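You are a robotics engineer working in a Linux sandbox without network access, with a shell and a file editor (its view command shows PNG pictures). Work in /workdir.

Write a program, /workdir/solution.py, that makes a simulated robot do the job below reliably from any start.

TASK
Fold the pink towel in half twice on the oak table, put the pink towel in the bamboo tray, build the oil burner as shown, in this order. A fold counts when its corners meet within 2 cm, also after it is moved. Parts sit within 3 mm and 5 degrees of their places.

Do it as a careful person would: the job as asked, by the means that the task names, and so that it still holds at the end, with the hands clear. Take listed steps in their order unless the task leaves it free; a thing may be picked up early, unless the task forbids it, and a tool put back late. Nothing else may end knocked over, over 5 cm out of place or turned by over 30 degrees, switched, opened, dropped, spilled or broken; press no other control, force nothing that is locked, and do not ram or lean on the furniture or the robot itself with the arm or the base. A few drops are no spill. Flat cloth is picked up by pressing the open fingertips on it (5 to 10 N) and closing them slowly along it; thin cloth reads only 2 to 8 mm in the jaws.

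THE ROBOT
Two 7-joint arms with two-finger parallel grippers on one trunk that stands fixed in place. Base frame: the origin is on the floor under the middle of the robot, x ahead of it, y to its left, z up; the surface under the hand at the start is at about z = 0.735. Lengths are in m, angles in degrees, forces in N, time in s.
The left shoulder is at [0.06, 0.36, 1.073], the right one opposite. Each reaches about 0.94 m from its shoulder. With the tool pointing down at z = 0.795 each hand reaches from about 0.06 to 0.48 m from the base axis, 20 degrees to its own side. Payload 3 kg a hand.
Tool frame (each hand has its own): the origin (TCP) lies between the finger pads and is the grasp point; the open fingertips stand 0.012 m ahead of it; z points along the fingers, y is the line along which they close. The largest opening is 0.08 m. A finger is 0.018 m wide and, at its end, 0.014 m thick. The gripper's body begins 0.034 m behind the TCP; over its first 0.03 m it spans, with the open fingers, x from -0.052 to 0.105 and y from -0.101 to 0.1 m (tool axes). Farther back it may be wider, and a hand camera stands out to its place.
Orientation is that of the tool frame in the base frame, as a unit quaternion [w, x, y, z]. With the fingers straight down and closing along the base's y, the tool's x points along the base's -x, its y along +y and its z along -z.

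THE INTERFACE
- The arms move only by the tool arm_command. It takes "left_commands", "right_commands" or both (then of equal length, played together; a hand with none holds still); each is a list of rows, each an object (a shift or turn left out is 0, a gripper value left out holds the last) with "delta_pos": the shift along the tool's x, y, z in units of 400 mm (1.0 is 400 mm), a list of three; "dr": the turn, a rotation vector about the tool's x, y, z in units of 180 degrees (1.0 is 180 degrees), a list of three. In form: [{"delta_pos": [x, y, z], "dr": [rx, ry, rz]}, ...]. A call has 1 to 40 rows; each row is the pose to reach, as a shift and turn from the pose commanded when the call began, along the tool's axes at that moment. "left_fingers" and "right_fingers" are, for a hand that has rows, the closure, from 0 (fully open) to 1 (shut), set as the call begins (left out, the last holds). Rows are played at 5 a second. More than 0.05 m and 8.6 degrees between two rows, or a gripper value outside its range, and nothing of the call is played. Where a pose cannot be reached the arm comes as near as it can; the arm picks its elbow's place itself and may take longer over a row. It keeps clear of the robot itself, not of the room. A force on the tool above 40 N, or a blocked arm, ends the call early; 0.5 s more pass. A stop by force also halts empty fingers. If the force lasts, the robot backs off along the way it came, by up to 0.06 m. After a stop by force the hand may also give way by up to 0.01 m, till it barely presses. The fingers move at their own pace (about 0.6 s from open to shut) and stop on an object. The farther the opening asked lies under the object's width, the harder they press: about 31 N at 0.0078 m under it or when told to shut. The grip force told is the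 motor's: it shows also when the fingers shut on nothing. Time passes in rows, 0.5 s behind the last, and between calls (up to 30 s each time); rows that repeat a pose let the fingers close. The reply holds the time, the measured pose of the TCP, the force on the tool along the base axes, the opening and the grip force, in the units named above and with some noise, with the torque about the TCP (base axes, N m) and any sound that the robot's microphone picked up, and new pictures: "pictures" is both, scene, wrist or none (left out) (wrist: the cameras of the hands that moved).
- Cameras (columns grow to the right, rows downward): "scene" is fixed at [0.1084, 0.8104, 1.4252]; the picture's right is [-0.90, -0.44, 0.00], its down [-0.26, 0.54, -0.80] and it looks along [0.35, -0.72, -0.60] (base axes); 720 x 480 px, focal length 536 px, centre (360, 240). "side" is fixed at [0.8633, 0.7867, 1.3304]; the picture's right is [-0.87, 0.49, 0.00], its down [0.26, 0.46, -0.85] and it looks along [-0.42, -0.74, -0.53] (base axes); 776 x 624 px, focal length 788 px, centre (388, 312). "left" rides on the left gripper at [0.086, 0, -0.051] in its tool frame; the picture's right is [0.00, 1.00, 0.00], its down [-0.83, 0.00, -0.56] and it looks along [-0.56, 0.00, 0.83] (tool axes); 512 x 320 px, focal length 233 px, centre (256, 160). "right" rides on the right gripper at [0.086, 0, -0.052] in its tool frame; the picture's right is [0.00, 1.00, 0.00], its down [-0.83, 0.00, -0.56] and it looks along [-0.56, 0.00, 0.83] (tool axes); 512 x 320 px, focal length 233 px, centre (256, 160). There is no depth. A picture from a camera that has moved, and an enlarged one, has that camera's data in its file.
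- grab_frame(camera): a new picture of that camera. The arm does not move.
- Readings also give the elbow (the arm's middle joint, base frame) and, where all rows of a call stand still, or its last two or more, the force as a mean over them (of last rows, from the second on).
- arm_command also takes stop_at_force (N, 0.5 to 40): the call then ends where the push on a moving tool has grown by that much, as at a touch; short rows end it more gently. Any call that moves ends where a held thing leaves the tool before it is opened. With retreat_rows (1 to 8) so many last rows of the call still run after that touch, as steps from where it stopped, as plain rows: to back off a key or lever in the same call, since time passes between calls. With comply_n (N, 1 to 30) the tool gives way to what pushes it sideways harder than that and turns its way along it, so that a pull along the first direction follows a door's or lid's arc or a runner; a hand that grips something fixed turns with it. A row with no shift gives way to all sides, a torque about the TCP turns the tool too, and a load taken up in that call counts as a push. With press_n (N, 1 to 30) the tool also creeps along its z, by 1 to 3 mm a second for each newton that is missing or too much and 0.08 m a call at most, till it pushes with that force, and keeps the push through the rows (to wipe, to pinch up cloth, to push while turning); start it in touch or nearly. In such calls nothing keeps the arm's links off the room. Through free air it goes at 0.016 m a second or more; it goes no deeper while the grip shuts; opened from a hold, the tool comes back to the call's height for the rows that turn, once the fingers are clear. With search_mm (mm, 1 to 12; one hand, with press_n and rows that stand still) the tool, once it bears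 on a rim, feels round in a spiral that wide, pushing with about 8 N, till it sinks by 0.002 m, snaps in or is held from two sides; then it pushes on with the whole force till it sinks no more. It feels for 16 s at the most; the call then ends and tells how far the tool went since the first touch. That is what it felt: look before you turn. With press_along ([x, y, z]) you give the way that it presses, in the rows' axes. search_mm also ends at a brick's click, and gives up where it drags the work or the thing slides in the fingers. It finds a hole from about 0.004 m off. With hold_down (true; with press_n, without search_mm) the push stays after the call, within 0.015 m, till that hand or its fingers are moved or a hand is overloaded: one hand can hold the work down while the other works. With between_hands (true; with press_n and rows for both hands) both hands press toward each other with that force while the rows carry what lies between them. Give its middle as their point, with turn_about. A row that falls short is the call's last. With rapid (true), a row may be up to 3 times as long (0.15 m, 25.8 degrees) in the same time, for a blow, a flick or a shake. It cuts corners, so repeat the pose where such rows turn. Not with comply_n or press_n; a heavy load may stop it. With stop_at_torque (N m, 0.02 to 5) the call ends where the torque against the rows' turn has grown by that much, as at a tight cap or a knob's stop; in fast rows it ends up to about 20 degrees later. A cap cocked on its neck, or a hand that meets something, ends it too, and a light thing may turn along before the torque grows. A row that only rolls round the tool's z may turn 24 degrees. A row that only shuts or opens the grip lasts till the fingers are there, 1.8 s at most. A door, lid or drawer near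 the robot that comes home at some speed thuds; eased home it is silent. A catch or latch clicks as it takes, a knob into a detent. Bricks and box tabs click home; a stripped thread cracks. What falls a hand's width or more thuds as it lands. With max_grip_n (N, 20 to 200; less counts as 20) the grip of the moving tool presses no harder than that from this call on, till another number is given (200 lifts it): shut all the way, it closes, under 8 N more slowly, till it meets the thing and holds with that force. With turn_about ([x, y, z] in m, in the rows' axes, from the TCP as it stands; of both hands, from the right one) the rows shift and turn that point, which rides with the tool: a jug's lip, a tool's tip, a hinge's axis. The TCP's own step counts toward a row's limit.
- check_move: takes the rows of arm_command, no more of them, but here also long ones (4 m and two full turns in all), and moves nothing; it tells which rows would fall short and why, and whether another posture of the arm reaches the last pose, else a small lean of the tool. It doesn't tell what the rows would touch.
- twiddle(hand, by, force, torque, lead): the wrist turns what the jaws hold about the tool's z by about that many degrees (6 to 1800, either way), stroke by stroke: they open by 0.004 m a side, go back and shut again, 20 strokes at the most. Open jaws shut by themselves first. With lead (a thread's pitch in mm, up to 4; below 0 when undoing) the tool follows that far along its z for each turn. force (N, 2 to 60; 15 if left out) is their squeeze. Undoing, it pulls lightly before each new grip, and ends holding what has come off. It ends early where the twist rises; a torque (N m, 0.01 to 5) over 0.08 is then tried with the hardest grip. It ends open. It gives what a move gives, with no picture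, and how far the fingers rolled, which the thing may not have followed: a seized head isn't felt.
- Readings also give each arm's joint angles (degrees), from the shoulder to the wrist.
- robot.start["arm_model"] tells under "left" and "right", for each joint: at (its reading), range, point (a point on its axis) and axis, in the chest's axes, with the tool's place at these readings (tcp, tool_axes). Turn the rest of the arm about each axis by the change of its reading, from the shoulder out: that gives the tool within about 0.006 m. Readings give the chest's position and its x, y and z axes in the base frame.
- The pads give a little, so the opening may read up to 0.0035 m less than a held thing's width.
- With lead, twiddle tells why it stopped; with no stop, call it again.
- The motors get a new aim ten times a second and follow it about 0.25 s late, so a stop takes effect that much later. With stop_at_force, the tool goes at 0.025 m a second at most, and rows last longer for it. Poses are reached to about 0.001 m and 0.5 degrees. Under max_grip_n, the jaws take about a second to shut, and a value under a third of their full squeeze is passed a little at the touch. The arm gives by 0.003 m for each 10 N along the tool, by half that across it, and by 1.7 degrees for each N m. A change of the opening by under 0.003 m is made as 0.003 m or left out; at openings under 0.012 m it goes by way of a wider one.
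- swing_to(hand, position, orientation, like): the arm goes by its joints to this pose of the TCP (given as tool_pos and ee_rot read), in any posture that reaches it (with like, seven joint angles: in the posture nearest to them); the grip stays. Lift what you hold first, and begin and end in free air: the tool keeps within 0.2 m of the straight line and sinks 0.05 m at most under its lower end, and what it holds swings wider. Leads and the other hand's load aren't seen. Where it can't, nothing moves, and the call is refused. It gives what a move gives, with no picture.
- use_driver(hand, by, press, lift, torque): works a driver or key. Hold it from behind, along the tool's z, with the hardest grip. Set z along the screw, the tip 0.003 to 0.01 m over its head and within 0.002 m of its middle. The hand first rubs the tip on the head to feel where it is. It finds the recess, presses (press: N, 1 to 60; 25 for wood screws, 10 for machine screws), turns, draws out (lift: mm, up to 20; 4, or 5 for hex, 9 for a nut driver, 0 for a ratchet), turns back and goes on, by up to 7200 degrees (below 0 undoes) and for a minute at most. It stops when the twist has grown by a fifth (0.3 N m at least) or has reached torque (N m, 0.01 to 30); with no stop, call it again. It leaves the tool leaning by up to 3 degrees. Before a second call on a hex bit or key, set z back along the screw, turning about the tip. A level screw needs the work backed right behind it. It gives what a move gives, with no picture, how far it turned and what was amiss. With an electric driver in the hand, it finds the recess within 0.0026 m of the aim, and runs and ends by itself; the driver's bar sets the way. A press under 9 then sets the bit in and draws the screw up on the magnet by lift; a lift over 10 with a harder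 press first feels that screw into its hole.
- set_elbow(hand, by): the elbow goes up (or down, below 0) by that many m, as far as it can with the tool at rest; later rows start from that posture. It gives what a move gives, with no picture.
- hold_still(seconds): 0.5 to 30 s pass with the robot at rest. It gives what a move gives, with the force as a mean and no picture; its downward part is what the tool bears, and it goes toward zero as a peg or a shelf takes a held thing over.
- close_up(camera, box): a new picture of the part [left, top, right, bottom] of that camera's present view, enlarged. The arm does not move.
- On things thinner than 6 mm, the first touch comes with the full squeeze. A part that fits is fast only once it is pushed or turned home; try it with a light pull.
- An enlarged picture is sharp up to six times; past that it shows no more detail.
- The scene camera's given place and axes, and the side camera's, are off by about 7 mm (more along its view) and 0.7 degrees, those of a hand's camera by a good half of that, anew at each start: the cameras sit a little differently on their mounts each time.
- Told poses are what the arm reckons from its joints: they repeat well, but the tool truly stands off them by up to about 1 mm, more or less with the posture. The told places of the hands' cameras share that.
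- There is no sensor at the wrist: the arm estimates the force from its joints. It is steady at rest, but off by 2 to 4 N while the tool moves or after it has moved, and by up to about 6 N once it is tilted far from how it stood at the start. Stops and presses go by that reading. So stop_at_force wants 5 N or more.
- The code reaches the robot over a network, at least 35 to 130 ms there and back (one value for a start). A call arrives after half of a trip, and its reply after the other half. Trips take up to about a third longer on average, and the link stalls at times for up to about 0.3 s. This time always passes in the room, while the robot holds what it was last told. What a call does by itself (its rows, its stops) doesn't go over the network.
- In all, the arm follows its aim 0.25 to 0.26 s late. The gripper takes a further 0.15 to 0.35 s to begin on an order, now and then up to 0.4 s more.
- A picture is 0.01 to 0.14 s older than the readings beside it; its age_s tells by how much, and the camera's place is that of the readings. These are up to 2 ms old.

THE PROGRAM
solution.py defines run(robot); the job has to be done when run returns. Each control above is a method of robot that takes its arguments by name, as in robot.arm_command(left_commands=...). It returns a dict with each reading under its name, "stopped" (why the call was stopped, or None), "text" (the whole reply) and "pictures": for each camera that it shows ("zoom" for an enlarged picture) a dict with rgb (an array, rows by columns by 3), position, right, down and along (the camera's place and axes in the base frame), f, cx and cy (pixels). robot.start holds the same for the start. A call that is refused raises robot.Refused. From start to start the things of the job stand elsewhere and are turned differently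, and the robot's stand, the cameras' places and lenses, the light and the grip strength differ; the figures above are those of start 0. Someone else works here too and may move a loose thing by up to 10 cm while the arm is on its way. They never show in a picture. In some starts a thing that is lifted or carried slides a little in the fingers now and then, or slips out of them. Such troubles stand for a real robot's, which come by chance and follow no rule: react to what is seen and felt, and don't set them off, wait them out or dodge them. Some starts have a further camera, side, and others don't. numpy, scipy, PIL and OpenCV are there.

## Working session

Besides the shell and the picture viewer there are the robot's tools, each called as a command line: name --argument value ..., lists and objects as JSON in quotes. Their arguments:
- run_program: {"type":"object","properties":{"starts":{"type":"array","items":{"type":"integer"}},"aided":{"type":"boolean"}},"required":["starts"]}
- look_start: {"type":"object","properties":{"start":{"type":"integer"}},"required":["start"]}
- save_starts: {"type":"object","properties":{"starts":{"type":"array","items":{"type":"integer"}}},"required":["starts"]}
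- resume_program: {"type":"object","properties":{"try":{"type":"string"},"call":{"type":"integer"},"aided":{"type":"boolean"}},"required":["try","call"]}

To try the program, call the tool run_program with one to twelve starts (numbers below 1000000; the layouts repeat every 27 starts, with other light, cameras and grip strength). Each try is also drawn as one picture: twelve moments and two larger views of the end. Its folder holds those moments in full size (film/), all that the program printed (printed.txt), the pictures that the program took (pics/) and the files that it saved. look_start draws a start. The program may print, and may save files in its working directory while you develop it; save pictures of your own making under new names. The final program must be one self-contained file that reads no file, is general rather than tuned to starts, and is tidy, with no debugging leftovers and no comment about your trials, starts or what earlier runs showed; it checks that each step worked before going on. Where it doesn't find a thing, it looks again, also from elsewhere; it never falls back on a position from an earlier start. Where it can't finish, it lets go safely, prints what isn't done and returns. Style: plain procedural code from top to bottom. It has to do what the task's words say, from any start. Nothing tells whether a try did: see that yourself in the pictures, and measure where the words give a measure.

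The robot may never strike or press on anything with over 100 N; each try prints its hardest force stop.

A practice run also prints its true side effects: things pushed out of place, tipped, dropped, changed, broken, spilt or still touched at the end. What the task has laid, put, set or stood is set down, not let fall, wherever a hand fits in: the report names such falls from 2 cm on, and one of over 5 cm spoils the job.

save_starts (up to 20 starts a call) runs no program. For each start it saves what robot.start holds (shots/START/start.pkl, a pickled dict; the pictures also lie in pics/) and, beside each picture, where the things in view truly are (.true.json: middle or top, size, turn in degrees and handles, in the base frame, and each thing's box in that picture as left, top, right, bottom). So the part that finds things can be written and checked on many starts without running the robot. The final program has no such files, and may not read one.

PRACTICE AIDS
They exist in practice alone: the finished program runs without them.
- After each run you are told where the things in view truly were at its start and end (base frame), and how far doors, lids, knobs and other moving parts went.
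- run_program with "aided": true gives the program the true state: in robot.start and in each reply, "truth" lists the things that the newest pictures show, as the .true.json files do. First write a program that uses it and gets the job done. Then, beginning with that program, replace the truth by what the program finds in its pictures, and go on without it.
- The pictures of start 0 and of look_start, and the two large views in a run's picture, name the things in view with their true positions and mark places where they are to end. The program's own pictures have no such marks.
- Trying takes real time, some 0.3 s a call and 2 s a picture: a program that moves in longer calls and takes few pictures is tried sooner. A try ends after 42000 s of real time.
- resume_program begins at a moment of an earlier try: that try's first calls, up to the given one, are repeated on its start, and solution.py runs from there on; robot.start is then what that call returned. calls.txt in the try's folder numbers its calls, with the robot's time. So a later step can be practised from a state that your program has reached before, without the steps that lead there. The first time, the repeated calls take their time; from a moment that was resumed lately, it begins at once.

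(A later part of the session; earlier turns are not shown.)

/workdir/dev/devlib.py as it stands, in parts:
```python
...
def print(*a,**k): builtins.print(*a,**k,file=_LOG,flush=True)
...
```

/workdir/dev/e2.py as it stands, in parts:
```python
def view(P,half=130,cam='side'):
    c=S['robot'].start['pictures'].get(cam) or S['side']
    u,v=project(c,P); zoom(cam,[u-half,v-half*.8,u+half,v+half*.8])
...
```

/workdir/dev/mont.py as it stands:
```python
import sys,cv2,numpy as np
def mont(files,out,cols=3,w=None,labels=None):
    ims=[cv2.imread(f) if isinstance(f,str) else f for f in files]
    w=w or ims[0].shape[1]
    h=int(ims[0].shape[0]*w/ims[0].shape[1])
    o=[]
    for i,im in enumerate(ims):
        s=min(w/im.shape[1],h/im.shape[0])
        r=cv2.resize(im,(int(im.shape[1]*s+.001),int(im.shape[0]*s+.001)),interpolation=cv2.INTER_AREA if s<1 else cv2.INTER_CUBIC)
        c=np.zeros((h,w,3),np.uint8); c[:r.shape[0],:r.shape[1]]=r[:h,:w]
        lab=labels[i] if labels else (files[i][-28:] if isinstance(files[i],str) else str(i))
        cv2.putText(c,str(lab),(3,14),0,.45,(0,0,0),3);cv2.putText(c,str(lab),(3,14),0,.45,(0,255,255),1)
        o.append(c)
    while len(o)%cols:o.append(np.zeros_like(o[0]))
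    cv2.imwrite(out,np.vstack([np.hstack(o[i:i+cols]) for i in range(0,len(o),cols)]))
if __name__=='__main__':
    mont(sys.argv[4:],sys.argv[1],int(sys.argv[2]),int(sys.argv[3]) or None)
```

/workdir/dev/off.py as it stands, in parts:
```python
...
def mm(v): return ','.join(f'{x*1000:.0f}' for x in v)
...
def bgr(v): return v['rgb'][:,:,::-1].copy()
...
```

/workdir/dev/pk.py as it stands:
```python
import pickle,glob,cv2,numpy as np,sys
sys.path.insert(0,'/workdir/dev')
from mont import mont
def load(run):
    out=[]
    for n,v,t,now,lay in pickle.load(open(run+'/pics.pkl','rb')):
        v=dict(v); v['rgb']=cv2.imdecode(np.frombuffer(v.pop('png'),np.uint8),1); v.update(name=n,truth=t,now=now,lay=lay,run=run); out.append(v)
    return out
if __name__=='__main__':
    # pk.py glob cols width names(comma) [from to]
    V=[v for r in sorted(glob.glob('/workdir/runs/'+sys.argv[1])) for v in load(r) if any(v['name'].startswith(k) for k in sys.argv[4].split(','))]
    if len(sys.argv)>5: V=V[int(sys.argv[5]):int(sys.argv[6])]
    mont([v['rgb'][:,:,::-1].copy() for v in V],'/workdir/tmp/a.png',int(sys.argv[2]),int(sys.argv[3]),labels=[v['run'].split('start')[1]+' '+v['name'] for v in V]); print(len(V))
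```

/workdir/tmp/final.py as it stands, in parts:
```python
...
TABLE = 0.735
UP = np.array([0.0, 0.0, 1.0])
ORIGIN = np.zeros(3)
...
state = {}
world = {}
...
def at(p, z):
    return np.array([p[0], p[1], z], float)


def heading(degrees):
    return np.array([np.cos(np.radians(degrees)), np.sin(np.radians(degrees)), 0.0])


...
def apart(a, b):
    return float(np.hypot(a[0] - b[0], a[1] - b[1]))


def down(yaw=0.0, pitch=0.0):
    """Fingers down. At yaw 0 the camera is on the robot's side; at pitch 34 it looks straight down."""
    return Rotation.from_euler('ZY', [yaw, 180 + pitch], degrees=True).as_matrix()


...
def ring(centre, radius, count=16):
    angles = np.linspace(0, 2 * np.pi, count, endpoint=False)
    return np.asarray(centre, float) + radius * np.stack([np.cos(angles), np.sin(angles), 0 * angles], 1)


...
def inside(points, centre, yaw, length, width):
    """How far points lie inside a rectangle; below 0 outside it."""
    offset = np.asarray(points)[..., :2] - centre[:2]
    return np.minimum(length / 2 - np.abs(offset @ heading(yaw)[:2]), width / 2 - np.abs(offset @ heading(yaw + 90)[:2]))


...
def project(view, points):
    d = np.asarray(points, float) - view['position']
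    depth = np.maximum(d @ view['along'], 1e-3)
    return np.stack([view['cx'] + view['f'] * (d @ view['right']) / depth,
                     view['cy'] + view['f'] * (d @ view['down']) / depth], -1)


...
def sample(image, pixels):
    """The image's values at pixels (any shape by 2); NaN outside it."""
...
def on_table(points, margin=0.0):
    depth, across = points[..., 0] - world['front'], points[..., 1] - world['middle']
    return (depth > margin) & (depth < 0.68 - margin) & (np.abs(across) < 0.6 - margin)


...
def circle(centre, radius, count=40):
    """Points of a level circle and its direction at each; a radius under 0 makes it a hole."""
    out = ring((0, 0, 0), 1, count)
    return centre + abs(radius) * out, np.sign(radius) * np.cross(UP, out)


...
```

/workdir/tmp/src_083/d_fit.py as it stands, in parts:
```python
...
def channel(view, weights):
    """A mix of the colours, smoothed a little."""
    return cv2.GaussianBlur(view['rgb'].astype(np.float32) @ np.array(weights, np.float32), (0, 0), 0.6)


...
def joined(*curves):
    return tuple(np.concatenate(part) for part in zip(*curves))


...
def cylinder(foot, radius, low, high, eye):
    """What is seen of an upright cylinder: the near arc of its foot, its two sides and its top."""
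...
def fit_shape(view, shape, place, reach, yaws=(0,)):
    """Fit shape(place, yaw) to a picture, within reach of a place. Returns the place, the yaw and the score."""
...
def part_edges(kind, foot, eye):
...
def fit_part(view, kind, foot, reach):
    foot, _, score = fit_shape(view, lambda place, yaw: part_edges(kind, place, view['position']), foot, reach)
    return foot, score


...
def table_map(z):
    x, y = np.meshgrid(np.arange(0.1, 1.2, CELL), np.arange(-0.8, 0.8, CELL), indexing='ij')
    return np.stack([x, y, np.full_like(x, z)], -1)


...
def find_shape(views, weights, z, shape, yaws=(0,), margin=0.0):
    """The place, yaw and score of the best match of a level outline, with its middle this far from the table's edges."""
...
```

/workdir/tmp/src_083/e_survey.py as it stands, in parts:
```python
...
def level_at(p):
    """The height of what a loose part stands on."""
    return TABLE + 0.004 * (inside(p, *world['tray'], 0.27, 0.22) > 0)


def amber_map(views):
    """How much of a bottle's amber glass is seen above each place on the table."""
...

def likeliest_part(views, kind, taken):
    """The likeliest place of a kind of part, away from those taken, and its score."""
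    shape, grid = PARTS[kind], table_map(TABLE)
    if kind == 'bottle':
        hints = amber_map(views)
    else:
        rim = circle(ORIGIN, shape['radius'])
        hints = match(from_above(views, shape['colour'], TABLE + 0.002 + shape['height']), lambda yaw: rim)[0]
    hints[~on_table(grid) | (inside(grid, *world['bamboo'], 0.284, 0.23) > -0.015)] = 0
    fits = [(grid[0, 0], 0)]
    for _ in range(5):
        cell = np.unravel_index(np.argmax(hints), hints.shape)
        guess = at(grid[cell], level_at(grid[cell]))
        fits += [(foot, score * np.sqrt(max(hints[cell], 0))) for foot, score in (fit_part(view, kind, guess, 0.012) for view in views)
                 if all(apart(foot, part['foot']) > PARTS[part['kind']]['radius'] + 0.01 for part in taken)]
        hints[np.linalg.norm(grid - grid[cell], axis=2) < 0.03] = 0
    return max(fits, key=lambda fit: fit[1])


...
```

```bash
cd /workdir; cut -c1-230 runs/083_start206/log.txt | head -70; echo ======; tail -22 runs/083_start205/log.txt | cut -c1-230; echo ======; tail -22 runs/083_start208/log.txt | cut -c1-230
```

```text
survey [0.69 0.96 0.89]
@18 parts [0.92 0.99 0.82 0.79 0.87 0.71 0.62]
@21 bottle l yaws -40,-40 pitch -0 dz 0.2 @33 tealight l yaws 0,-100 pitch -0 @49 parts [0.92 0.98 0.79 0.78 0.86 0.76 0.57]
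@49 tealight l yaws -10,-100 pitch -0 @65 parts [0.92 0.98 0.79 0.81 0.87 0.74 0.6 ]
@65 tealight l yaws -10,-100 pitch -0 @81 parts [0.93 0.98 0.81 0.82 0.86 0.77 0.66]
@81 tealight l yaws -10,-100 pitch -0 @97 parts [0.92 0.98 0.81 0.82 0.87 0.77 0.62]
@97 tealight l yaws -10,-100 pitch -0 @113 parts [0.92 0.98 0.79 0.82 0.86 0.76 0.62]
@113 tealight l yaws -20,-100 pitch -0 @132 parts [0.92 0.98 0.78 0.77 0.85 0.76 0.59]
@132 tealight l yaws -20,-100 pitch -0 @148 parts [0.91 0.98 0.8  0.81 0.86 0.76 0.61]
@148 tealight l yaws -20,-100 pitch -0 @164 parts [0.92 0.98 0.77 0.77 0.87 0.76 0.64]
@164 tealight l yaws -20,-30 pitch -0 @183 parts [0.92 0.98 0.79 0.8  0.86 0.77 0.62]
@183 tealight l yaws -20,-20 pitch -10 @199 parts [0.92 0.98 0.81 0.79 0.86 0.76 0.58]
@199 tealight l yaws -30,-30 pitch -0 @215 parts [0.93 0.98 0.84 0.78 0.87 0.74 0.57]
Not done: folding the towel and putting it in the tray; building the oil burner. Reason: no room could be made for the towel
END t 447.2 calls 222
======
  @381 MISS 21.8 4,86,16
@386 parts [0.91 0.49 0.38]
[base 0.51 ]@388 bottle l yaws -40,-90 pitch 10   pre bottle q 0.14 err 0.0 None
@398 parts [0.92 0.5  0.18]
  [@401 left hand out of reach, approached as far as the arm can: row 4 (row 4: the arm is stretched; short by 0.025 m and 0.0 degrees)]
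  @401 MISS 17.1 -68,-0,-0
  [@402 left hand out of reach, approached as far as the arm can: row 1 (row 1: the arm is stretched; short by 0.006 m and 0.0 degrees)]
  @402 MISS 95.6 -88,-366,-66
  unwind l [29, 60, 17, 29, 5, 115, 42]     to l [7, 12, 0, 97, 0, 71, 8]
  [@404 left hand out of reach, approached as far as the arm can: row 7 (row 7: the arm is stretched; short by 0.008 m and 1.0 degrees)]
  @404 MISS 22.6 5,89,17
@409 parts [0.91 0.5  0.41]
[base 0.50 ]@411 bottle l yaws -40,-100 pitch 10   pre bottle q 0.14 err 0.0 None
@421 parts [0.92 0.48 0.21]
  [@424 left hand out of reach, approached as far as the arm can: row 4 (row 4: the arm is stretched; short by 0.023 m and 0.0 degrees)]
  @424 MISS 16.5 -66,1,-0
  unwind l [0, 12, 8, 97, -2, 71, 9]     to l [8, 12, -1, 97, 0, 71, 8]
  [@427 left hand out of reach, approached as far as the arm can: row 7 (row 7: the arm is stretched; short by 0.006 m and 0.0 degrees)]
  @427 MISS 22.0 3,86,16
@432 parts [0.91 0.5  0.34]
[base 0.56 ]Not done: building the oil burner. Reason: the bottle does not sit in its place
END t 816.1 calls 440
======
  est 21 true []
  r shift -1,-0 (1.6)   [@271 stopped in row 3 (right hand): the force on the tool passed its limit at 40 N]
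  [@272 stopped in row 1 (right hand): the force on the tool passed its limit at 46 N]
  [@274 stopped in row 1 (right hand): the force on the tool passed its limit at 40 N]
@275 bite gap 8.1 z 747
@284 t=499 PACKET
  box 211,164 fill 0.91
  est 17 true []
@297 parts [0.93 0.96 0.66 0.73 0.86 0.72 0.63]
[base 0.83 ]@299 tealight l yaws 30,0 pitch -0 [base 0.72 ]dz 0.7 [base 0.84 ]  tealight seat off 0.8 q 0.86
@314 chimney l yaws -20,-40 pitch -0 [base 0.69 ]dz -0.2 [base 0.64 ]  chimney seat off 1.2 q 0.70
@328 dish l yaws -40,-40 pitch 10 [base 0.66 ]dz 1.1 [base 0.64 ]  dish seat off 0.7 q 0.60
@342 bottle l yaws -40,-80 pitch -10   [@349 stopped in row 5 (left hand): the held thing left the tool]
@359 parts [0.95 0.66 0.75 0.21]
  [@364 left hand out of reach, approached as far as the arm can: row 6 (row 6: the arm is stretched; short by 0.041 m and 0.0 degrees)]
  @364 MISS 10.1 -40,-0,-0
  unwind l [-3, 13, 12, 96, -3, 71, 9]     to l [6, 12, 2, 97, -1, 71, 8]
  [@367 left hand out of reach, approached as far as the arm can: row 7 (row 7: the arm is stretched; short by 0.015 m and 1.0 degrees)]
  @367 MISS 13.9 3,54,13
@372 parts [0.94 0.66 0.69 0.23]
Not done: building the oil burner. Reason: not all parts of the oil burner were found
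END t 661.4 calls 378
```

```bash
cd /workdir; grep -n "bottle" runs/083_start205/log.txt | cut -c1-250 | head; grep -h "left the tool" runs/08[03]_*/log.txt runs/07[4-6]_*/log.txt | grep -E "bottle|chimney|dish|tealight" | cut -c1-150; sed -n 33,50p runs/083_start206/calls.txt | tr '\n' ';'; python3 - <<'E'
exec(open('/workdir/dev/off.py').read())
V=load('runs/083_start206'); a=[v for v in V if v['name'].startswith(('pre tea','at tea'))]; print([v['name'] for v in a])
ims=[bgr(v) for v in a[:2]]; lab=[v['name'] for v in a[:2]]
for v in a[:3]: w=v['lay']['world']; print(mm(v['tool'][0]),v['gap'],w['tray'],[(p['kind'],mm(p['foot'])) for p in w['parts']])
for r in ('205','208'):
    V=load('runs/083_start'+r); i=[k for k,v in enumerate(V) if v['name']=='at bottle'][-1]
    for v in V[i-1:i+4]: ims.append(bgr(v)); lab.append(r+' '+v['name'])
mont(ims,'tmp/a.png',3,512,labels=lab)
E
```

```text
45:@274 bottle l yaws -40,-100 pitch -10 [base 0.51 ]dz -0.8 [base 0.57 ]  bottle seat off 0.4 q 0.69
46:@289 bottle l yaws -40,-100 pitch 10   [@296 stopped in row 4 (left hand): the held thing left the tool]
54:[base 0.50 ]@319 bottle l yaws -40,-90 pitch 10   pre bottle q 0.15 err 0.0 None
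62:[base 0.56 ]@342 bottle l yaws -40,-100 pitch 10   pre bottle q 0.12 err 0.0 None
70:[base 0.57 ]@365 bottle l yaws -40,-100 pitch 10   pre bottle q 0.10 err 0.0 None
80:[base 0.51 ]@388 bottle l yaws -40,-90 pitch 10   pre bottle q 0.14 err 0.0 None
90:[base 0.50 ]@411 bottle l yaws -40,-100 pitch 10   pre bottle q 0.14 err 0.0 None
98:[base 0.56 ]Not done: building the oil burner. Reason: the bottle does not sit in its place
@233 chimney l yaws -40,-40 pitch -0   [@240 stopped in row 5 (left hand): the held thing left the tool]
@289 bottle l yaws -40,-100 pitch 10   [@296 stopped in row 4 (left hand): the held thing left the tool]
@342 bottle l yaws -40,-80 pitch -10   [@349 stopped in row 5 (left hand): the held thing left the tool]
@21 chimney l yaws -40,-40 pitch -0 dz 0.2 @33 dish l yaws 50,-40 pitch 30   [@40 stopped in row 7 (left hand): the held thing left the tool]
@21 chimney l yaws -40,-40 pitch -0   [@29 stopped in row 9 (left hand): the held thing left the tool]
33 58.1 s arm_command;34 62.2 s arm_command;35 62.3 s grab_frame;36 63.1 s arm_command;37 65.3 s arm_command;38 65.5 s grab_frame;39 71.1 s arm_command;40 72.5 s arm_command;41 73.7 s arm_command;42 77.0 s arm_command;43 77.1 s grab_frame;44 78.8 s arm_command;45 78.9 s grab_frame;46 81.4 s arm_command;47 81.5 s grab_frame;48 83.5 s arm_command;49 83.7 s grab_frame;50 97.5 s arm_command;['pre tealight', 'at tealight', 'pre tealight', 'at tealight', 'pre tealight', 'at tealight', 'pre tealight', 'at tealight', 'pre tealight', 'at tealight', 'pre tealight', 'at tealight', 'pre tealight', 'at tealight', 'pre tealight', 'at tealight', 'pre tealight', 'at tealight', 'pre tealight', 'at tealight', 'pre tealight', 'at tealight']
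519,121,812 0.0623 [array([0.534, 0.25 , 0.744]), np.float64(0.0)] [('chimney', '447,306,739'), ('dish', '456,447,735'), ('tealight', '518,122,735'), ('bottle', '524,390,735'), ('bottle', '398,40,735')]
520,124,753 0.0623 [array([0.534, 0.25 , 0.744]), np.float64(0.0)] [('chimney', '447,306,739'), ('dish', '456,447,735'), ('tealight', '520,124,735'), ('bottle', '524,390,735'), ('bottle', '398,40,735')]
518,118,814 0.0636 [array([0.534, 0.246, 0.744]), np.float64(0.0)] [('chimney', '447,303,739'), ('dish', '456,447,735'), ('tealight', '519,119,735'), ('bottle', '524,384,735'), ('bottle', '398,40,735')]
```

View /workdir/tmp/a.png

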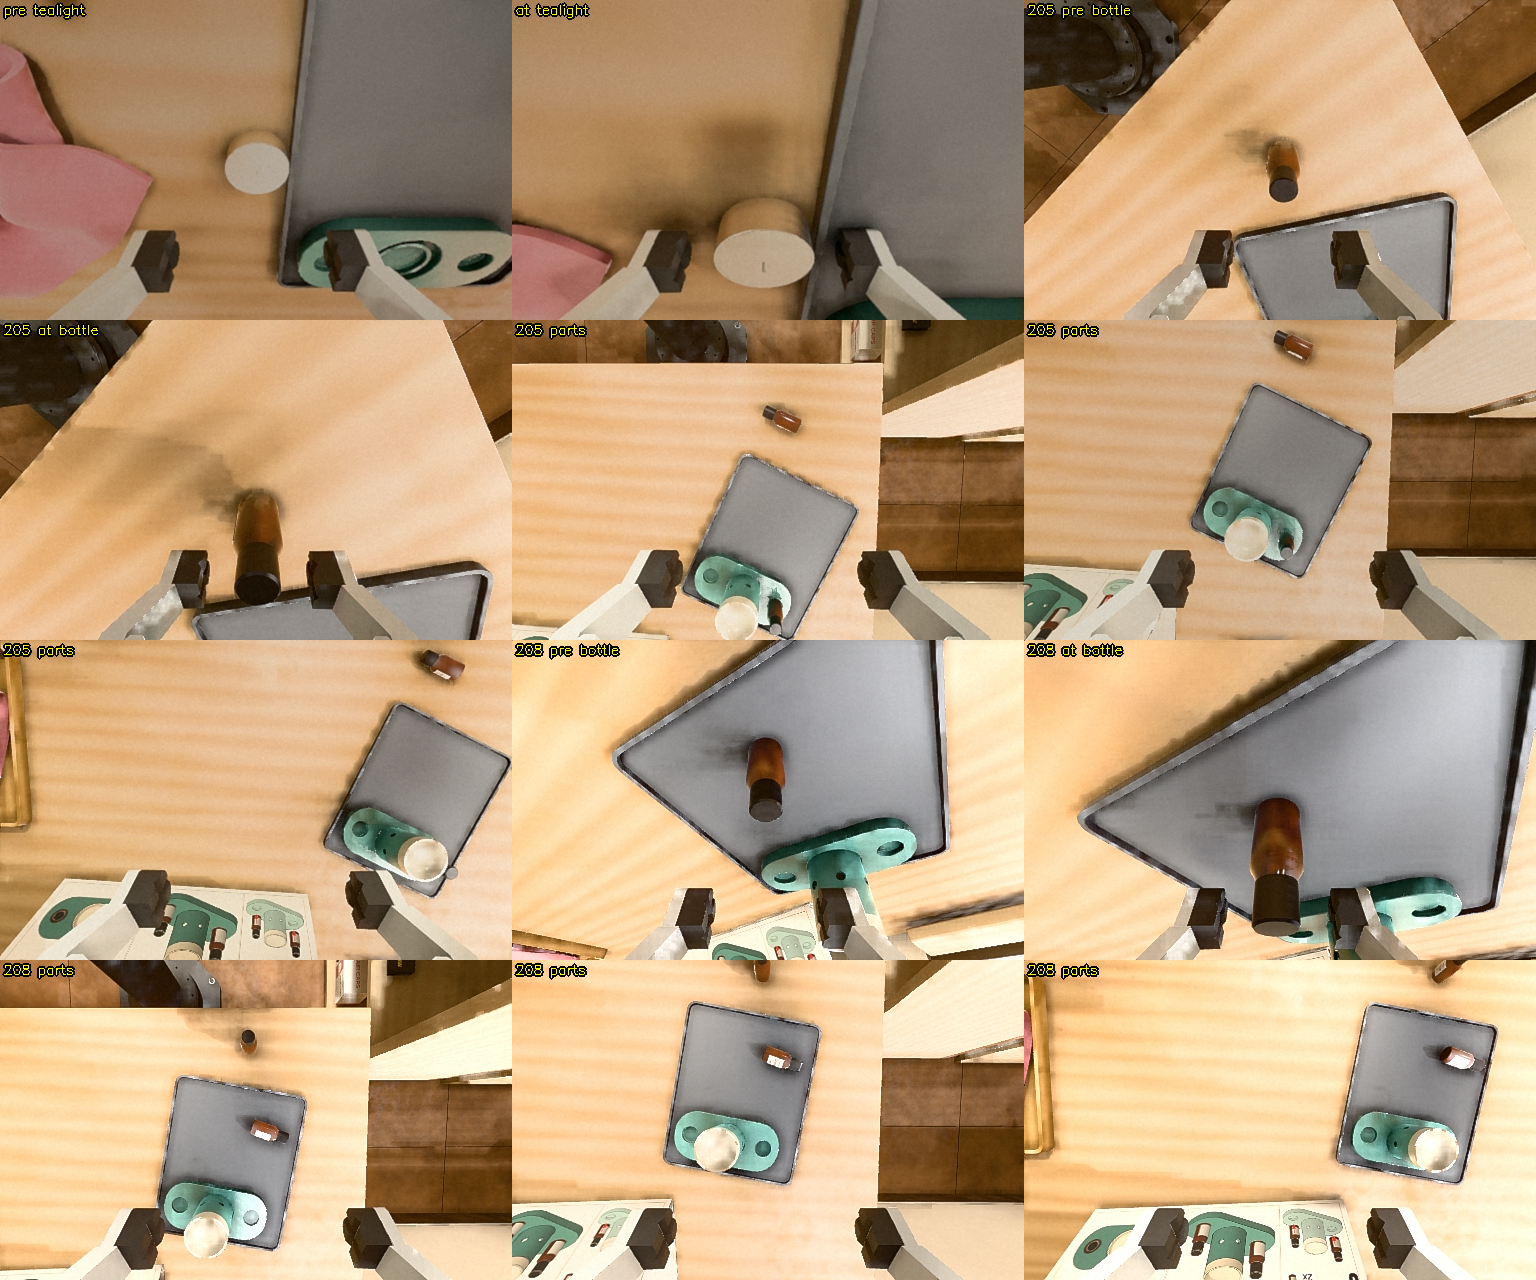

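```bash
cd /workdir; sed -n '1,30p;55,128p' src/d_fit.py; cat dev/res.py; python3 - <<'E'
import pickle
s=pickle.load(open(__import__('glob').glob('/workdir/shots/*/start.pkl')[0],'rb'))
print([j['range'] for j in s['arm_model']['left']['joints']] if 'joints' in s['arm_model']['left'] else s['arm_model']['left'].keys())
E
ls dev | tr '\n' ' '
```

```text
# ---------------------------------------------------------------- fitting shapes to edges

def channel(view, weights):
    """A mix of the colours, smoothed a little."""
    return cv2.GaussianBlur(view['rgb'].astype(np.float32) @ np.array(weights, np.float32), (0, 0), 0.6)


def circle(centre, radius, count=40):
    """Points of a level circle and its direction at each; a radius under 0 makes it a hole."""
    out = ring((0, 0, 0), 1, count)
    return centre + abs(radius) * out, np.sign(radius) * np.cross(UP, out)


def line(a, b, count=12):
    return np.linspace(a, b, count), np.tile(unit(np.subtract(b, a)), (count, 1))


def joined(*curves):
    return tuple(np.concatenate(part) for part in zip(*curves))


def rounded(centre, yaw, length, width, radius):
    """The outline of a level rectangle with round corners."""
    corners, curves = rectangle(centre, yaw, length - 2 * radius, width - 2 * radius), []
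    for k in range(4):
        out = np.array([heading(yaw + 90 * k + angle) for angle in np.linspace(0, 90, 2 + int(radius / 0.004))])
        a, b = corners[k], corners[(k + 1) % 4]
        curves += [(a + radius * out, np.cross(UP, out)),
                   line(a + radius * out[-1], b + radius * out[-1], int(apart(a, b) / 0.007))]
    return joined(*curves)
def edge_score(view, image, edges, span, shifts=ORIGIN):
    """How well the picture's edges follow the curves (0 to 1), for each shift of them."""
    points, along = edges
    tangent = project(view, points + 1e-4 * along) - project(view, points)
    tangent *= span / np.linalg.norm(tangent, axis=1, keepdims=True)
    pixels = project(view, points + shifts)
    across, beside = (np.linalg.norm(sample(image, pixels - d) - sample(image, pixels + d), axis=-1)
                      for d in (tangent[:, ::-1] * (1, -1), tangent))
    fit = (across - beside) / np.sqrt(across ** 2 + beside ** 2 + 0.15 ** 2)
    return np.nansum(fit, -1) / np.sqrt(len(points) * np.maximum(np.isfinite(fit).sum(-1), 1))


def shift_grid(reach, rise=0.0):
    steps, levels = np.arange(-reach, reach + 1e-5, 0.001), np.arange(-rise, rise + 1e-5, 0.001)
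    return np.stack(np.meshgrid(steps, steps, levels), -1).reshape(-1, 1, 3)


def climb(score, start, steps):
    """The parameters near start with the best score, and that score."""
    best = optimize.minimize(lambda x: -score(start + x * steps), np.zeros(len(steps)), method='Nelder-Mead', options=dict(
        initial_simplex=np.vstack([np.zeros(len(steps)), np.eye(len(steps))]), xatol=0.03, fatol=1e-3))
    return start + best.x * steps, -best.fun


def fit_shape(view, shape, place, reach, yaws=(0,)):
    """Fit shape(place, yaw) to a picture, within reach of a place. Returns the place, the yaw and the score."""
    image, shifts = tones(view), shift_grid(reach)
    scores = np.array([edge_score(view, image, shape(place, yaw), 1.5, shifts) for yaw in yaws])
    turn, shift = np.unravel_index(np.argmax(scores), scores.shape)
    best, score = climb(lambda x: edge_score(view, image, shape(at(x, place[2]), x[2]), 0.8),
                        at(place + shifts[shift, 0], yaws[turn]), np.array([0.0007, 0.0007, 0.7]))
    return at(best, place[2]), best[2], score


def part_edges(kind, foot, eye):
    if kind == 'tealight':
        return circle(foot + UP * 0.016, 0.019)
    if kind == 'dish':
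        return joined(*cylinder(foot, 0.0288, 0.0075, 0.021, eye))
    if kind == 'chimney':
        return joined(*cylinder(foot, 0.029, 0, 0.068, eye), circle(foot + UP * 0.068, 0.0248))
    return joined(*cylinder(foot, 0.0122, 0.0005, 0.033, eye)[:3], *cylinder(foot, 0.0094, 0.045, 0.0603, eye)[1:])


def fit_part(view, kind, foot, reach):
    foot, _, score = fit_shape(view, lambda place, yaw: part_edges(kind, place, view['position']), foot, reach)
    return foot, score


def base_edges(centre, yaw):
    return joined(rounded(centre, yaw, 0.17, 0.0796, 0.0375), circle(centre, -0.0297),
                  *(circle(centre + side * 0.06 * heading(yaw), -0.0132, 24) for side in (-1, 1)))


def pad_edges(opening):
    """The outlines of the two dark finger pads in the tool frame."""
    edges = np.array([[(9, 1, 9.4), (9, 6, 9.4)], [(9, 9.2, 7.4), (9, 8.6, -4.1)], [(7, 8.6, -5.1), (-7, 8.6, -5.1)],
                      [(-9, 6, -5.1), (-9, 1, -5.1)], [(0, -3.7, 0.5), (2, -3.7, 3)]]) / 1000 + (0, opening / 2, 0)
    return joined(*(line(b, a, 8) for a, b in edges), *(line(a, b, 8) for a, b in edges * (1, -1, 1)))


def mounted(picture, tool, mount):
    """The picture of a hand's camera, placed by the tool's pose and the camera's mount (x, y, z, roll)."""
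    p, R = tool
    along = unit([-0.5623, 0, 0.8269])
    right = Rotation.from_rotvec(along * mount[3]).apply([0, 1, 0])
    return dict(picture, tool=tool, position=p + R @ mount[:3], along=R @ along, right=R @ right, down=R @ np.cross(along, right))


def fit_mount(picture, opening):
    """Where the camera sits on its hand, from the place of the finger pads in its picture, and the fit's score."""
    image, edges, tool = tones(picture), pad_edges(opening), (ORIGIN, np.eye(3))
    shifts = shift_grid(0.014, 0.014)
    scores = edge_score(mounted(picture, tool, np.r_[CAMERA, 0]), image, edges, 1.5, shifts)
# res.py RUN NAME index extra.py : build solution.py that resumes with the world of that picture
import sys,subprocess; sys.path.insert(0,'/workdir/dev')
from pk import load
import numpy as np,pickle,glob,os
W={}
for r in sorted(glob.glob('/workdir/runs/'+sys.argv[1])):
    A=load(r); V=[v for v in A if v['name']==sys.argv[2]]
    if not V: continue
    v=V[int(sys.argv[3])]; M={}
    for u in A:
        p,R=u['tool']; al=np.array([-0.5623,0,0.8269]); ri=R.T@u['right']
        M[u['hand']+' mount']=np.r_[R.T@(u['position']-p),np.arcsin(np.cross([0,1,0],ri)@al)]
    S=[u for u in A if u['name']=='strip' and u['now']['t']<=v['now']['t']]
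    if S:
        c=np.array([t for t in S[-1]['truth'] if t['name']=='pink towel'][0]['own_corners']); l=np.argsort(c[:,1]); M['roles']=sorted(l[:2],key=lambda k:c[k,2])+sorted(l[2:],key=lambda k:-c[k,2])
    W[round(v['now']['t'],1)]=dict(v['lay'],M=M,joints=None); print(os.path.basename(r),'call',v['lay']['call'],'t',v['now']['t'])
open('/workdir/tmp/res_w.py','w').write('WORLDS=pickle.loads(%r)\n'%pickle.dumps(W)+'''
def _run(robot):
    state.update(robot=robot,now=robot.start,calls=0)
    L=WORLDS[min(WORLDS,key=lambda t:abs(t-robot.start['t']))]; world.update(L['world']); state['lay']={'n':L['n']}; state.update(L['M'])
    robot.start=dict(robot.start,**{'left_joint angles':[7,7,6,108,-1,65,13],'right_joint angles':[7,7,5,110,-1,63,12]})
    job()
''')
subprocess.run(['/workdir/dev/full.sh','tmp/res_w.py',*sys.argv[4:]])
dict_keys(['at', 'range', 'point', 'axis', 'slides', 'tcp', 'tool_axes'])
aid.py b1.py c0.py c1.py c10.py c11.py c12.py c2.py c3.py c4.py c5.py c6.py c7.py c8.py c9.py calls.py col.py crop.py devlib.py e1.py e10.py e11.py e12.py e13.py e14.py e2.py e3.py e4.py e5.py e6.py e7.py e8.py e9.py f1.py f2.py f3.py f4.py f5.py final.py free.py full.sh g1.py g10.py g11.py g2.py g3.py g4.py g5.py g6.py g7.py g8.py g9.py h2.py heaps.py hooks.py k1.py kit.py lay.py layouts.py lg.sh lib0.py lint.py loop.py m1.py m10.py m2.py m3.py m4.py m5.py m6.py m7.py m8.py m9.py mk.sh mont.py n1.py nob.py off.py p1.py p10.py p11.py p12.py p13.py p14.py p2.py p3.py p4.py p5.py p6.py p7.py p8.py p9.py pk.py q1.py q2.py q3.py r1.py r10.py r11.py r2.py r3.py r4.py r5.py r6.py r7.py r8.py r9.py res.py room.py s1.py shear.py show.py st.py sum.sh t1.py t10.py t2.py t3.py t4.py t5.py t6.py t7.py t8.py t9.py tab.py tl.py ts.sh tt.py unaided.sh x.sh x1.py x10.py x11.py x12.py x2.py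 x3.py x4.py x5.py x6.py x7.py x8.py x9.py y1.py z1.py z2.py z3.py z4.py z5.py z6.py 
```

```bash
cd /workdir; sed -n '31,42p' src/d_fit.py; python3 - <<'E'
def edit(p,*pairs):
    s=open(p).read()
    for a,b in pairs:
        assert s.count(a)==1,(s.count(a),a); s=s.replace(a,b)
    open(p,'w').write(s)
open('dev/edit.py','w').write('''def edit(p,*pairs):
    s=open(p).read()
    for a,b in pairs:
        assert s.count(a)==1,(s.count(a),a); s=s.replace(a,b)
    open(p,'w').write(s)
''')
edit('src/d_fit.py',('''def base_edges(centre, yaw):''','''def fit_lying(view, place, reach, yaws):
    """Fit a bottle that lies on its side. Returns the place under its middle, the yaw of its cap and the score."""
    def edges(middle, yaw):
        R, foot = down(yaw, -90), middle + 0.0125 * UP - 0.03 * heading(yaw)
        points, along = part_edges('bottle', ORIGIN, (view['position'] - foot) @ R)
        return foot + points @ R.T, along @ R.T

    return fit_shape(view, edges, place, reach, yaws)


def base_edges(centre, yaw):'''))
edit('src/e_survey.py',('''def likeliest_part(views''','''def fallen_bottle(views, guess):
    """The best fit of a lying bottle near a guess, with its mean score in the three nearest pictures."""
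    views = sorted(views, key=lambda view: apart(view['position'], guess))[:3]
    fits = [fit_lying(view, guess, 0.016, np.arange(0, 360, 10))[:2] for view in views[:2]]
    return max(((place, yaw, np.mean([fit_lying(view, place, 0.003, [yaw])[2] for view in views])) for place, yaw in fits),
               key=lambda fit: fit[2])


def likeliest_part(views'''))
E
cat > dev/l1.py <<'E'
exec(open('/workdir/dev/off.py').read())
import time
ims=[];lab=[]
for r in sorted(glob.glob('/workdir/runs/'+sys.argv[1])):
    V=[prep0 for prep0 in load(r) if prep0['name']=='parts']
    for i in range(0,min(len(V),16),4):
        if '206' in r and i>0: continue
        W=V[i:i+4]; world.clear(); world.update(W[0]['lay']['world']); state['now']=W[0]['now']
        *world['tray'],_=find_shape(W, (-1, 0, 0.5), TABLE + 0.009, tray_edges, np.arange(-90, 90, 2)) if 'tray' not in world else (*world['tray'],0)
        hints=amber_map(W); grid=table_map(TABLE); hints[~on_table(grid) | (inside(grid, *world['bamboo'], 0.284, 0.23) > -0.015)] = 0; o=''
        for k in range(3):
            cell=np.unravel_index(np.argmax(hints),hints.shape); g=at(grid[cell],level_at(grid[cell])); h=hints[cell]; hints[np.linalg.norm(grid-grid[cell],axis=2)<.03]=0
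            t=time.time(); p,y,q=fallen_bottle(W,g); t=time.time()-t; up=max(fit_part(v,'bottle',g,.012)[1] for v in W)
            o+=f" | {mm(g[:2])} h{h:.2f} up{up:.2f} ly{q:.2f}"+(f" {mm(p)} {y:.0f}" if q>.4 else '')
        print(r[-3:],i,o,f'{t:.1f}s')
E
python3 dev/l1.py '083_*'
```

```text
def cylinder(foot, radius, low, high, eye):
    """What is seen of an upright cylinder: the near arc of its foot, its two sides and its top."""
    toward = bearing(eye - foot)
    half = np.degrees(np.arccos(min(radius / max(apart(eye, foot), 1e-6), 0.99)))
    near = np.array([heading(toward + angle) for angle in np.linspace(-half, half, 14)])
    arc, count = foot + UP * low + radius * near, 2 + int((high - low) / 0.004)
    return [(arc, np.cross(UP, near)), *(line(p, p + UP * (high - low), count) for p in arc[[0, -1]]),
            circle(foot + UP * high, radius)]


200 0  | 404,296 h0.86 up0.67 ly0.36 | 364,80 h0.61 up0.68 ly0.32 | 366,424 h0.19 up0.34 ly0.28 1.1s
200 4  | 478,402 h0.93 up0.84 ly0.31 | 392,294 h0.56 up0.67 ly0.36 | 466,430 h0.40 up0.41 ly0.26 1.1s
201 0  | 606,220 h0.89 up0.68 ly0.36 | 424,230 h0.88 up0.75 ly0.36 | 588,288 h0.17 up0.32 ly0.28 1.1s
201 4  | 576,452 h0.69 up0.79 ly0.21 | 718,362 h0.61 up0.74 ly0.29 | 580,482 h0.27 up0.32 ly0.23 1.1s
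202 0  | 556,298 h0.72 up0.65 ly0.30 | 482,280 h0.69 up0.75 ly0.30 | 552,268 h0.13 up0.25 ly0.25 1.0s
202 4  | 480,286 h0.74 up0.74 ly0.30 | 556,298 h0.68 up0.67 ly0.32 | 492,258 h0.17 up0.39 ly0.36 1.0s
203 0  | 392,574 h0.87 up0.67 ly0.24 | 364,316 h0.87 up0.68 ly0.29 | 514,354 h0.42 up0.31 ly0.34 1.0s
203 4  | 394,574 h0.77 up0.70 ly0.20 | 398,428 h0.72 up0.71 ly0.28 | 370,592 h0.36 up0.56 ly0.25 1.0s
204 0  | 670,504 h0.70 up0.75 ly0.26 | 438,324 h0.70 up0.75 ly0.41 431,341,735 291 | 476,512 h0.59 up0.36 ly0.37 1.0s
204 4  | 438,324 h0.69 up0.80 ly0.40 | 672,506 h0.63 up0.72 ly0.38 | 476,512 h0.61 up0.30 ly0.36 1.0s
205 0  | 636,428 h0.90 up0.64 ly0.28 | 446,398 h0.66 up0.72 ly0.28 | 648,456 h0.37 up0.56 ly0.30 1.0s
205 4  | 636,428 h0.93 up0.63 ly0.33 | 446,392 h0.61 up0.72 ly0.24 | 652,454 h0.42 up0.63 ly0.29 1.0s
205 8  | 638,432 h0.72 up0.64 ly0.30 | 446,396 h0.66 up0.72 ly0.22 | 412,276 h0.42 up0.30 ly0.26 1.0s
205 12  | 428,354 h0.88 up0.18 ly0.42 427,353,735 69 | 430,384 h0.51 up0.14 ly0.21 | 742,348 h0.31 up0.61 ly0.32 1.0s
206 0  | 508,230 h0.88 up0.75 ly0.31 | 400,34 h0.77 up0.71 ly0.25 | 428,46 h0.15 up0.37 ly0.28 1.0s
207 0  | 468,486 h0.60 up0.64 ly0.19 | 358,502 h0.47 up0.64 ly0.30 | 466,516 h0.25 up0.43 ly0.19 1.0s
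207 4  | 468,486 h0.57 up0.62 ly0.25 | 358,504 h0.57 up0.69 ly0.21 | 466,516 h0.25 up0.45 ly0.28 1.0s
207 8  | 468,486 h0.58 up0.62 ly0.26 | 356,504 h0.50 up0.64 ly0.26 | 464,516 h0.24 up0.45 ly0.20 1.2s
208 0  | 360,368 h0.92 up0.81 ly0.27 | 470,348 h0.77 up0.70 ly0.28 | 342,392 h0.34 up0.25 ly0.36 1.1s
208 4  | 358,368 h0.89 up0.76 ly0.29 | 472,346 h0.76 up0.72 ly0.28 | 340,392 h0.23 up0.25 ly0.34 1.1s
208 8  | 360,368 h0.91 up0.79 ly0.27 | 480,370 h0.54 up0.29 ly0.33 | 342,392 h0.36 up0.25 ly0.33 1.1s
208 12  | 358,364 h0.43 up0.75 ly0.19 | 486,366 h0.38 up0.34 ly0.30 | 356,330 h0.12 up0.20 ly0.23 1.2s
209 0  | 538,472 h0.89 up0.74 ly0.22 | 394,230 h0.85 up0.73 ly0.31 | 500,214 h0.50 up0.25 ly0.34 1.0s
209 4  | 538,472 h0.88 up0.73 ly0.23 | 492,316 h0.40 up0.66 ly0.31 | 452,440 h0.35 up0.26 ly0.34 1.1s
209 8  | 538,472 h0.89 up0.74 ly0.22 | 488,316 h0.43 up0.68 ly0.30 | 542,440 h0.19 up0.38 ly0.18 1.1s
210 0  | 670,242 h0.81 up0.76 ly0.33 | 332,92 h0.53 up0.72 ly0.29 | 644,258 h0.07 up0.33 ly0.28 1.1s
210 4  | 630,394 h0.68 up0.82 ly0.35 | 674,278 h0.56 up0.74 ly0.19 | 646,420 h0.21 up0.27 ly0.35 1.0s
211 0  | 650,138 h0.94 up0.66 ly0.42 638,130,739 184 | 590,374 h0.45 up0.76 ly0.27 | 572,128 h0.19 up0.31 ly0.34 1.0s
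211 4  | 622,274 h0.79 up0.73 ly0.29 | 590,376 h0.41 up0.71 ly0.24 | 618,244 h0.14 up0.35 ly0.21 1.0s
```

```bash
cd /workdir; cat > dev/l2.py <<'E'
exec(open('/workdir/dev/off.py').read())
ims=[];lab=[]
for r,p,sl in (('205',np.array([.427,.353,.735]),slice(12,20)),('208',np.array([.48,.385,.739]),slice(8,16))):
    A=load('/workdir/runs/083_start'+r); V=[v for v in A if v['name']=='parts'][sl][:5]+[v for v in A if v['name']=='pre bottle'][-1:]*(r=='205')+[v for v in A if v['name']=='parts'][-1:]*(r!='205')
    for v in V:
        m,y,q=fit_lying(v,p,.02,np.arange(0,360,10)); u,w=project(v,p+UP*.0125).astype(int); H=int(.05*v['f']/np.linalg.norm(v['position']-p))
        im=cv2.copyMakeBorder(bgr(v),200,200,200,200,0)[w+200-H:w+200+H,u+200-H:u+200+H]; s=300/(2*H); im=cv2.resize(im,(300,300),interpolation=cv2.INTER_CUBIC)
        R,foot=down(y,-90),m+.0125*UP-.03*heading(y); P=foot+part_edges('bottle',ORIGIN,(v['position']-foot)@R)[0]@R.T
        for a in (project(v,P)-(u-H,w-H))*s: cv2.circle(im,(int(a[0]),int(a[1])),1,(0,255,0),-1)
        ims.append(im); lab.append(f'{r} {mm(m[:2])} {y:.0f} {q:.2f}')
mont(ims,'/workdir/tmp/a.png',6,300,labels=lab)
E
python3 dev/l2.py
```

```text
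(no output)
```

View /workdir/tmp/a.png

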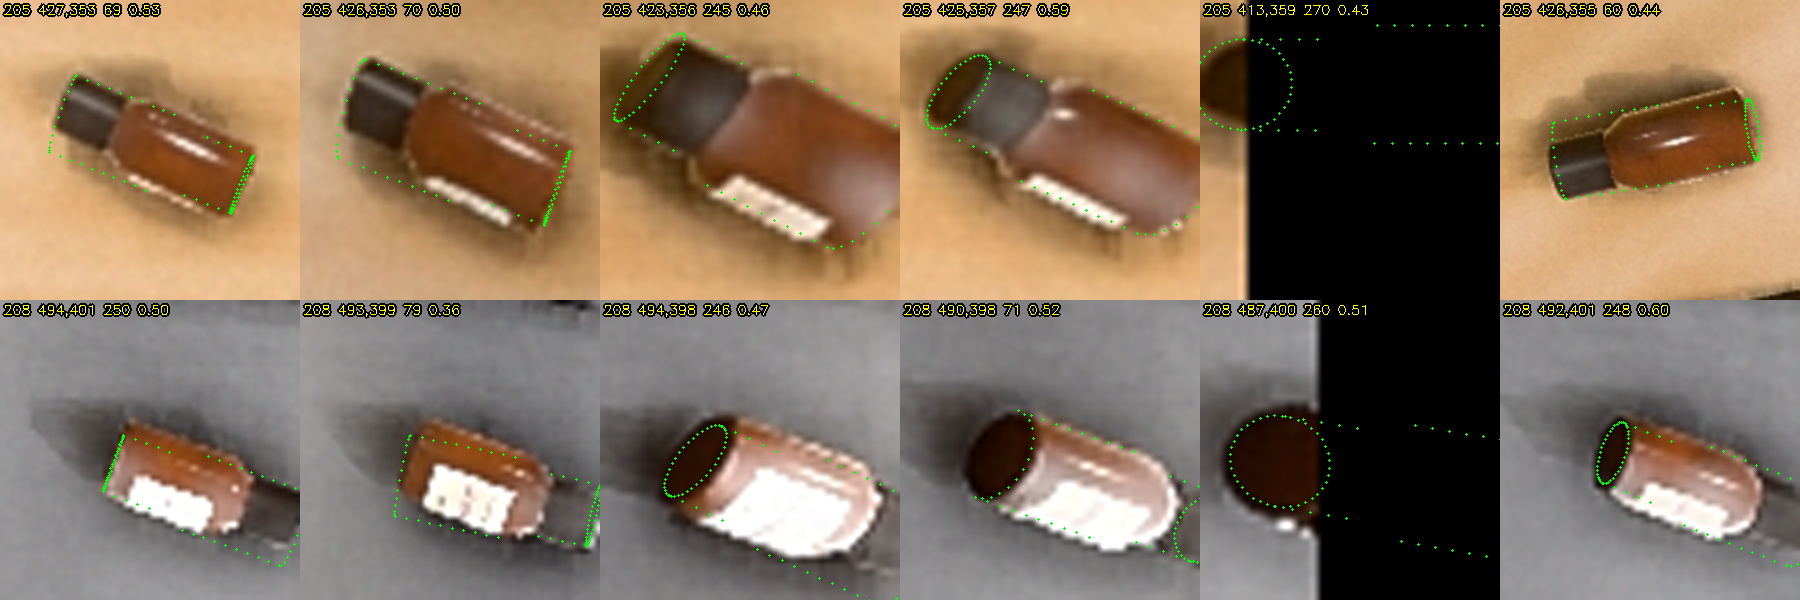

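```bash
cd /workdir; python3 - <<'E'
import sys; sys.path.insert(0,'dev'); from edit import edit
edit('src/d_fit.py',('''        points, along = part_edges('bottle', ORIGIN, (view['position'] - foot) @ R)
        return foot + points @ R.T, along @ R.T

    return fit_shape(view, edges, place, reach, yaws)
''','''        eye = (view['position'] - foot) @ R
        body, cap = cylinder(ORIGIN, 0.012, 0.0005, 0.035, eye), cylinder(ORIGIN, 0.0092, 0.044, 0.06, eye)
        ends = [(points[2:12] + UP * z, along[2:12]) for (points, along), z in ((body[0], 0), (cap[0], 0), (cap[0], 0.016))]
        points, along = joined(*body[1:3] * 2, *cap[1:3] * 2, *ends)
        return foot + points @ R.T, along @ R.T

    middle, yaw, score = fit_shape(view, edges, place, reach, yaws)
    body, cap = (np.median(sample(channel(view, (1, 0, 0)), project(view, ring(middle + 0.017 * UP + run * heading(yaw), 0.004))))
                 for run in (-0.018, 0.022))
    return fit_shape(view, edges, middle, 0.004, yaw + np.arange(172, 189, 4)) if cap > 1.2 * body else (middle, yaw, score)
'''))
edit('src/e_survey.py',("guess, 0.016, np.arange","guess, 0.03, np.arange"))
E
sed -i 's/P=foot+part_edges/P=foot+part_edges/' dev/l2.py; python3 dev/l2.py; python3 dev/l1.py '083_start2[01][0458]'
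```

```text
200 0  | 404,296 h0.86 up0.67 ly0.36 | 364,80 h0.61 up0.68 ly0.38 | 366,424 h0.19 up0.34 ly0.23 2.4s
200 4  | 478,402 h0.93 up0.84 ly0.17 | 392,294 h0.56 up0.67 ly0.40 | 466,430 h0.40 up0.41 ly0.29 2.2s
204 0  | 670,504 h0.70 up0.75 ly0.36 | 438,324 h0.70 up0.75 ly0.27 | 476,512 h0.59 up0.36 ly0.24 2.3s
204 4  | 438,324 h0.69 up0.80 ly0.25 | 672,506 h0.63 up0.72 ly0.36 | 476,512 h0.61 up0.30 ly0.20 2.3s
205 0  | 636,428 h0.90 up0.64 ly0.18 | 446,398 h0.66 up0.72 ly0.21 | 648,456 h0.37 up0.56 ly0.18 2.3s
205 4  | 636,428 h0.93 up0.63 ly0.24 | 446,392 h0.61 up0.72 ly0.21 | 652,454 h0.42 up0.63 ly0.27 2.3s
205 8  | 638,432 h0.72 up0.64 ly0.22 | 446,396 h0.66 up0.72 ly0.24 | 412,276 h0.42 up0.30 ly0.18 2.4s
205 12  | 428,354 h0.88 up0.18 ly0.60 425,354,735 246 | 430,384 h0.51 up0.14 ly0.60 425,354,735 246 | 742,348 h0.31 up0.61 ly0.36 2.3s
208 0  | 360,368 h0.92 up0.81 ly0.16 | 470,348 h0.77 up0.70 ly0.27 | 342,392 h0.34 up0.25 ly0.18 2.9s
208 4  | 358,368 h0.89 up0.76 ly0.19 | 472,346 h0.76 up0.72 ly0.24 | 340,392 h0.23 up0.25 ly0.20 2.7s
208 8  | 360,368 h0.91 up0.79 ly0.18 | 480,370 h0.54 up0.29 ly0.56 491,400,739 71 | 342,392 h0.36 up0.25 ly0.18 2.7s
208 12  | 358,364 h0.43 up0.75 ly0.18 | 486,366 h0.38 up0.34 ly0.41 486,386,739 250 | 356,330 h0.12 up0.20 ly0.16 2.9s
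210 0  | 670,242 h0.81 up0.76 ly0.21 | 332,92 h0.53 up0.72 ly0.25 | 644,258 h0.07 up0.33 ly0.38 2.4s
210 4  | 630,394 h0.68 up0.82 ly0.21 | 674,278 h0.56 up0.74 ly0.23 | 646,420 h0.21 up0.27 ly0.24 2.5s
```

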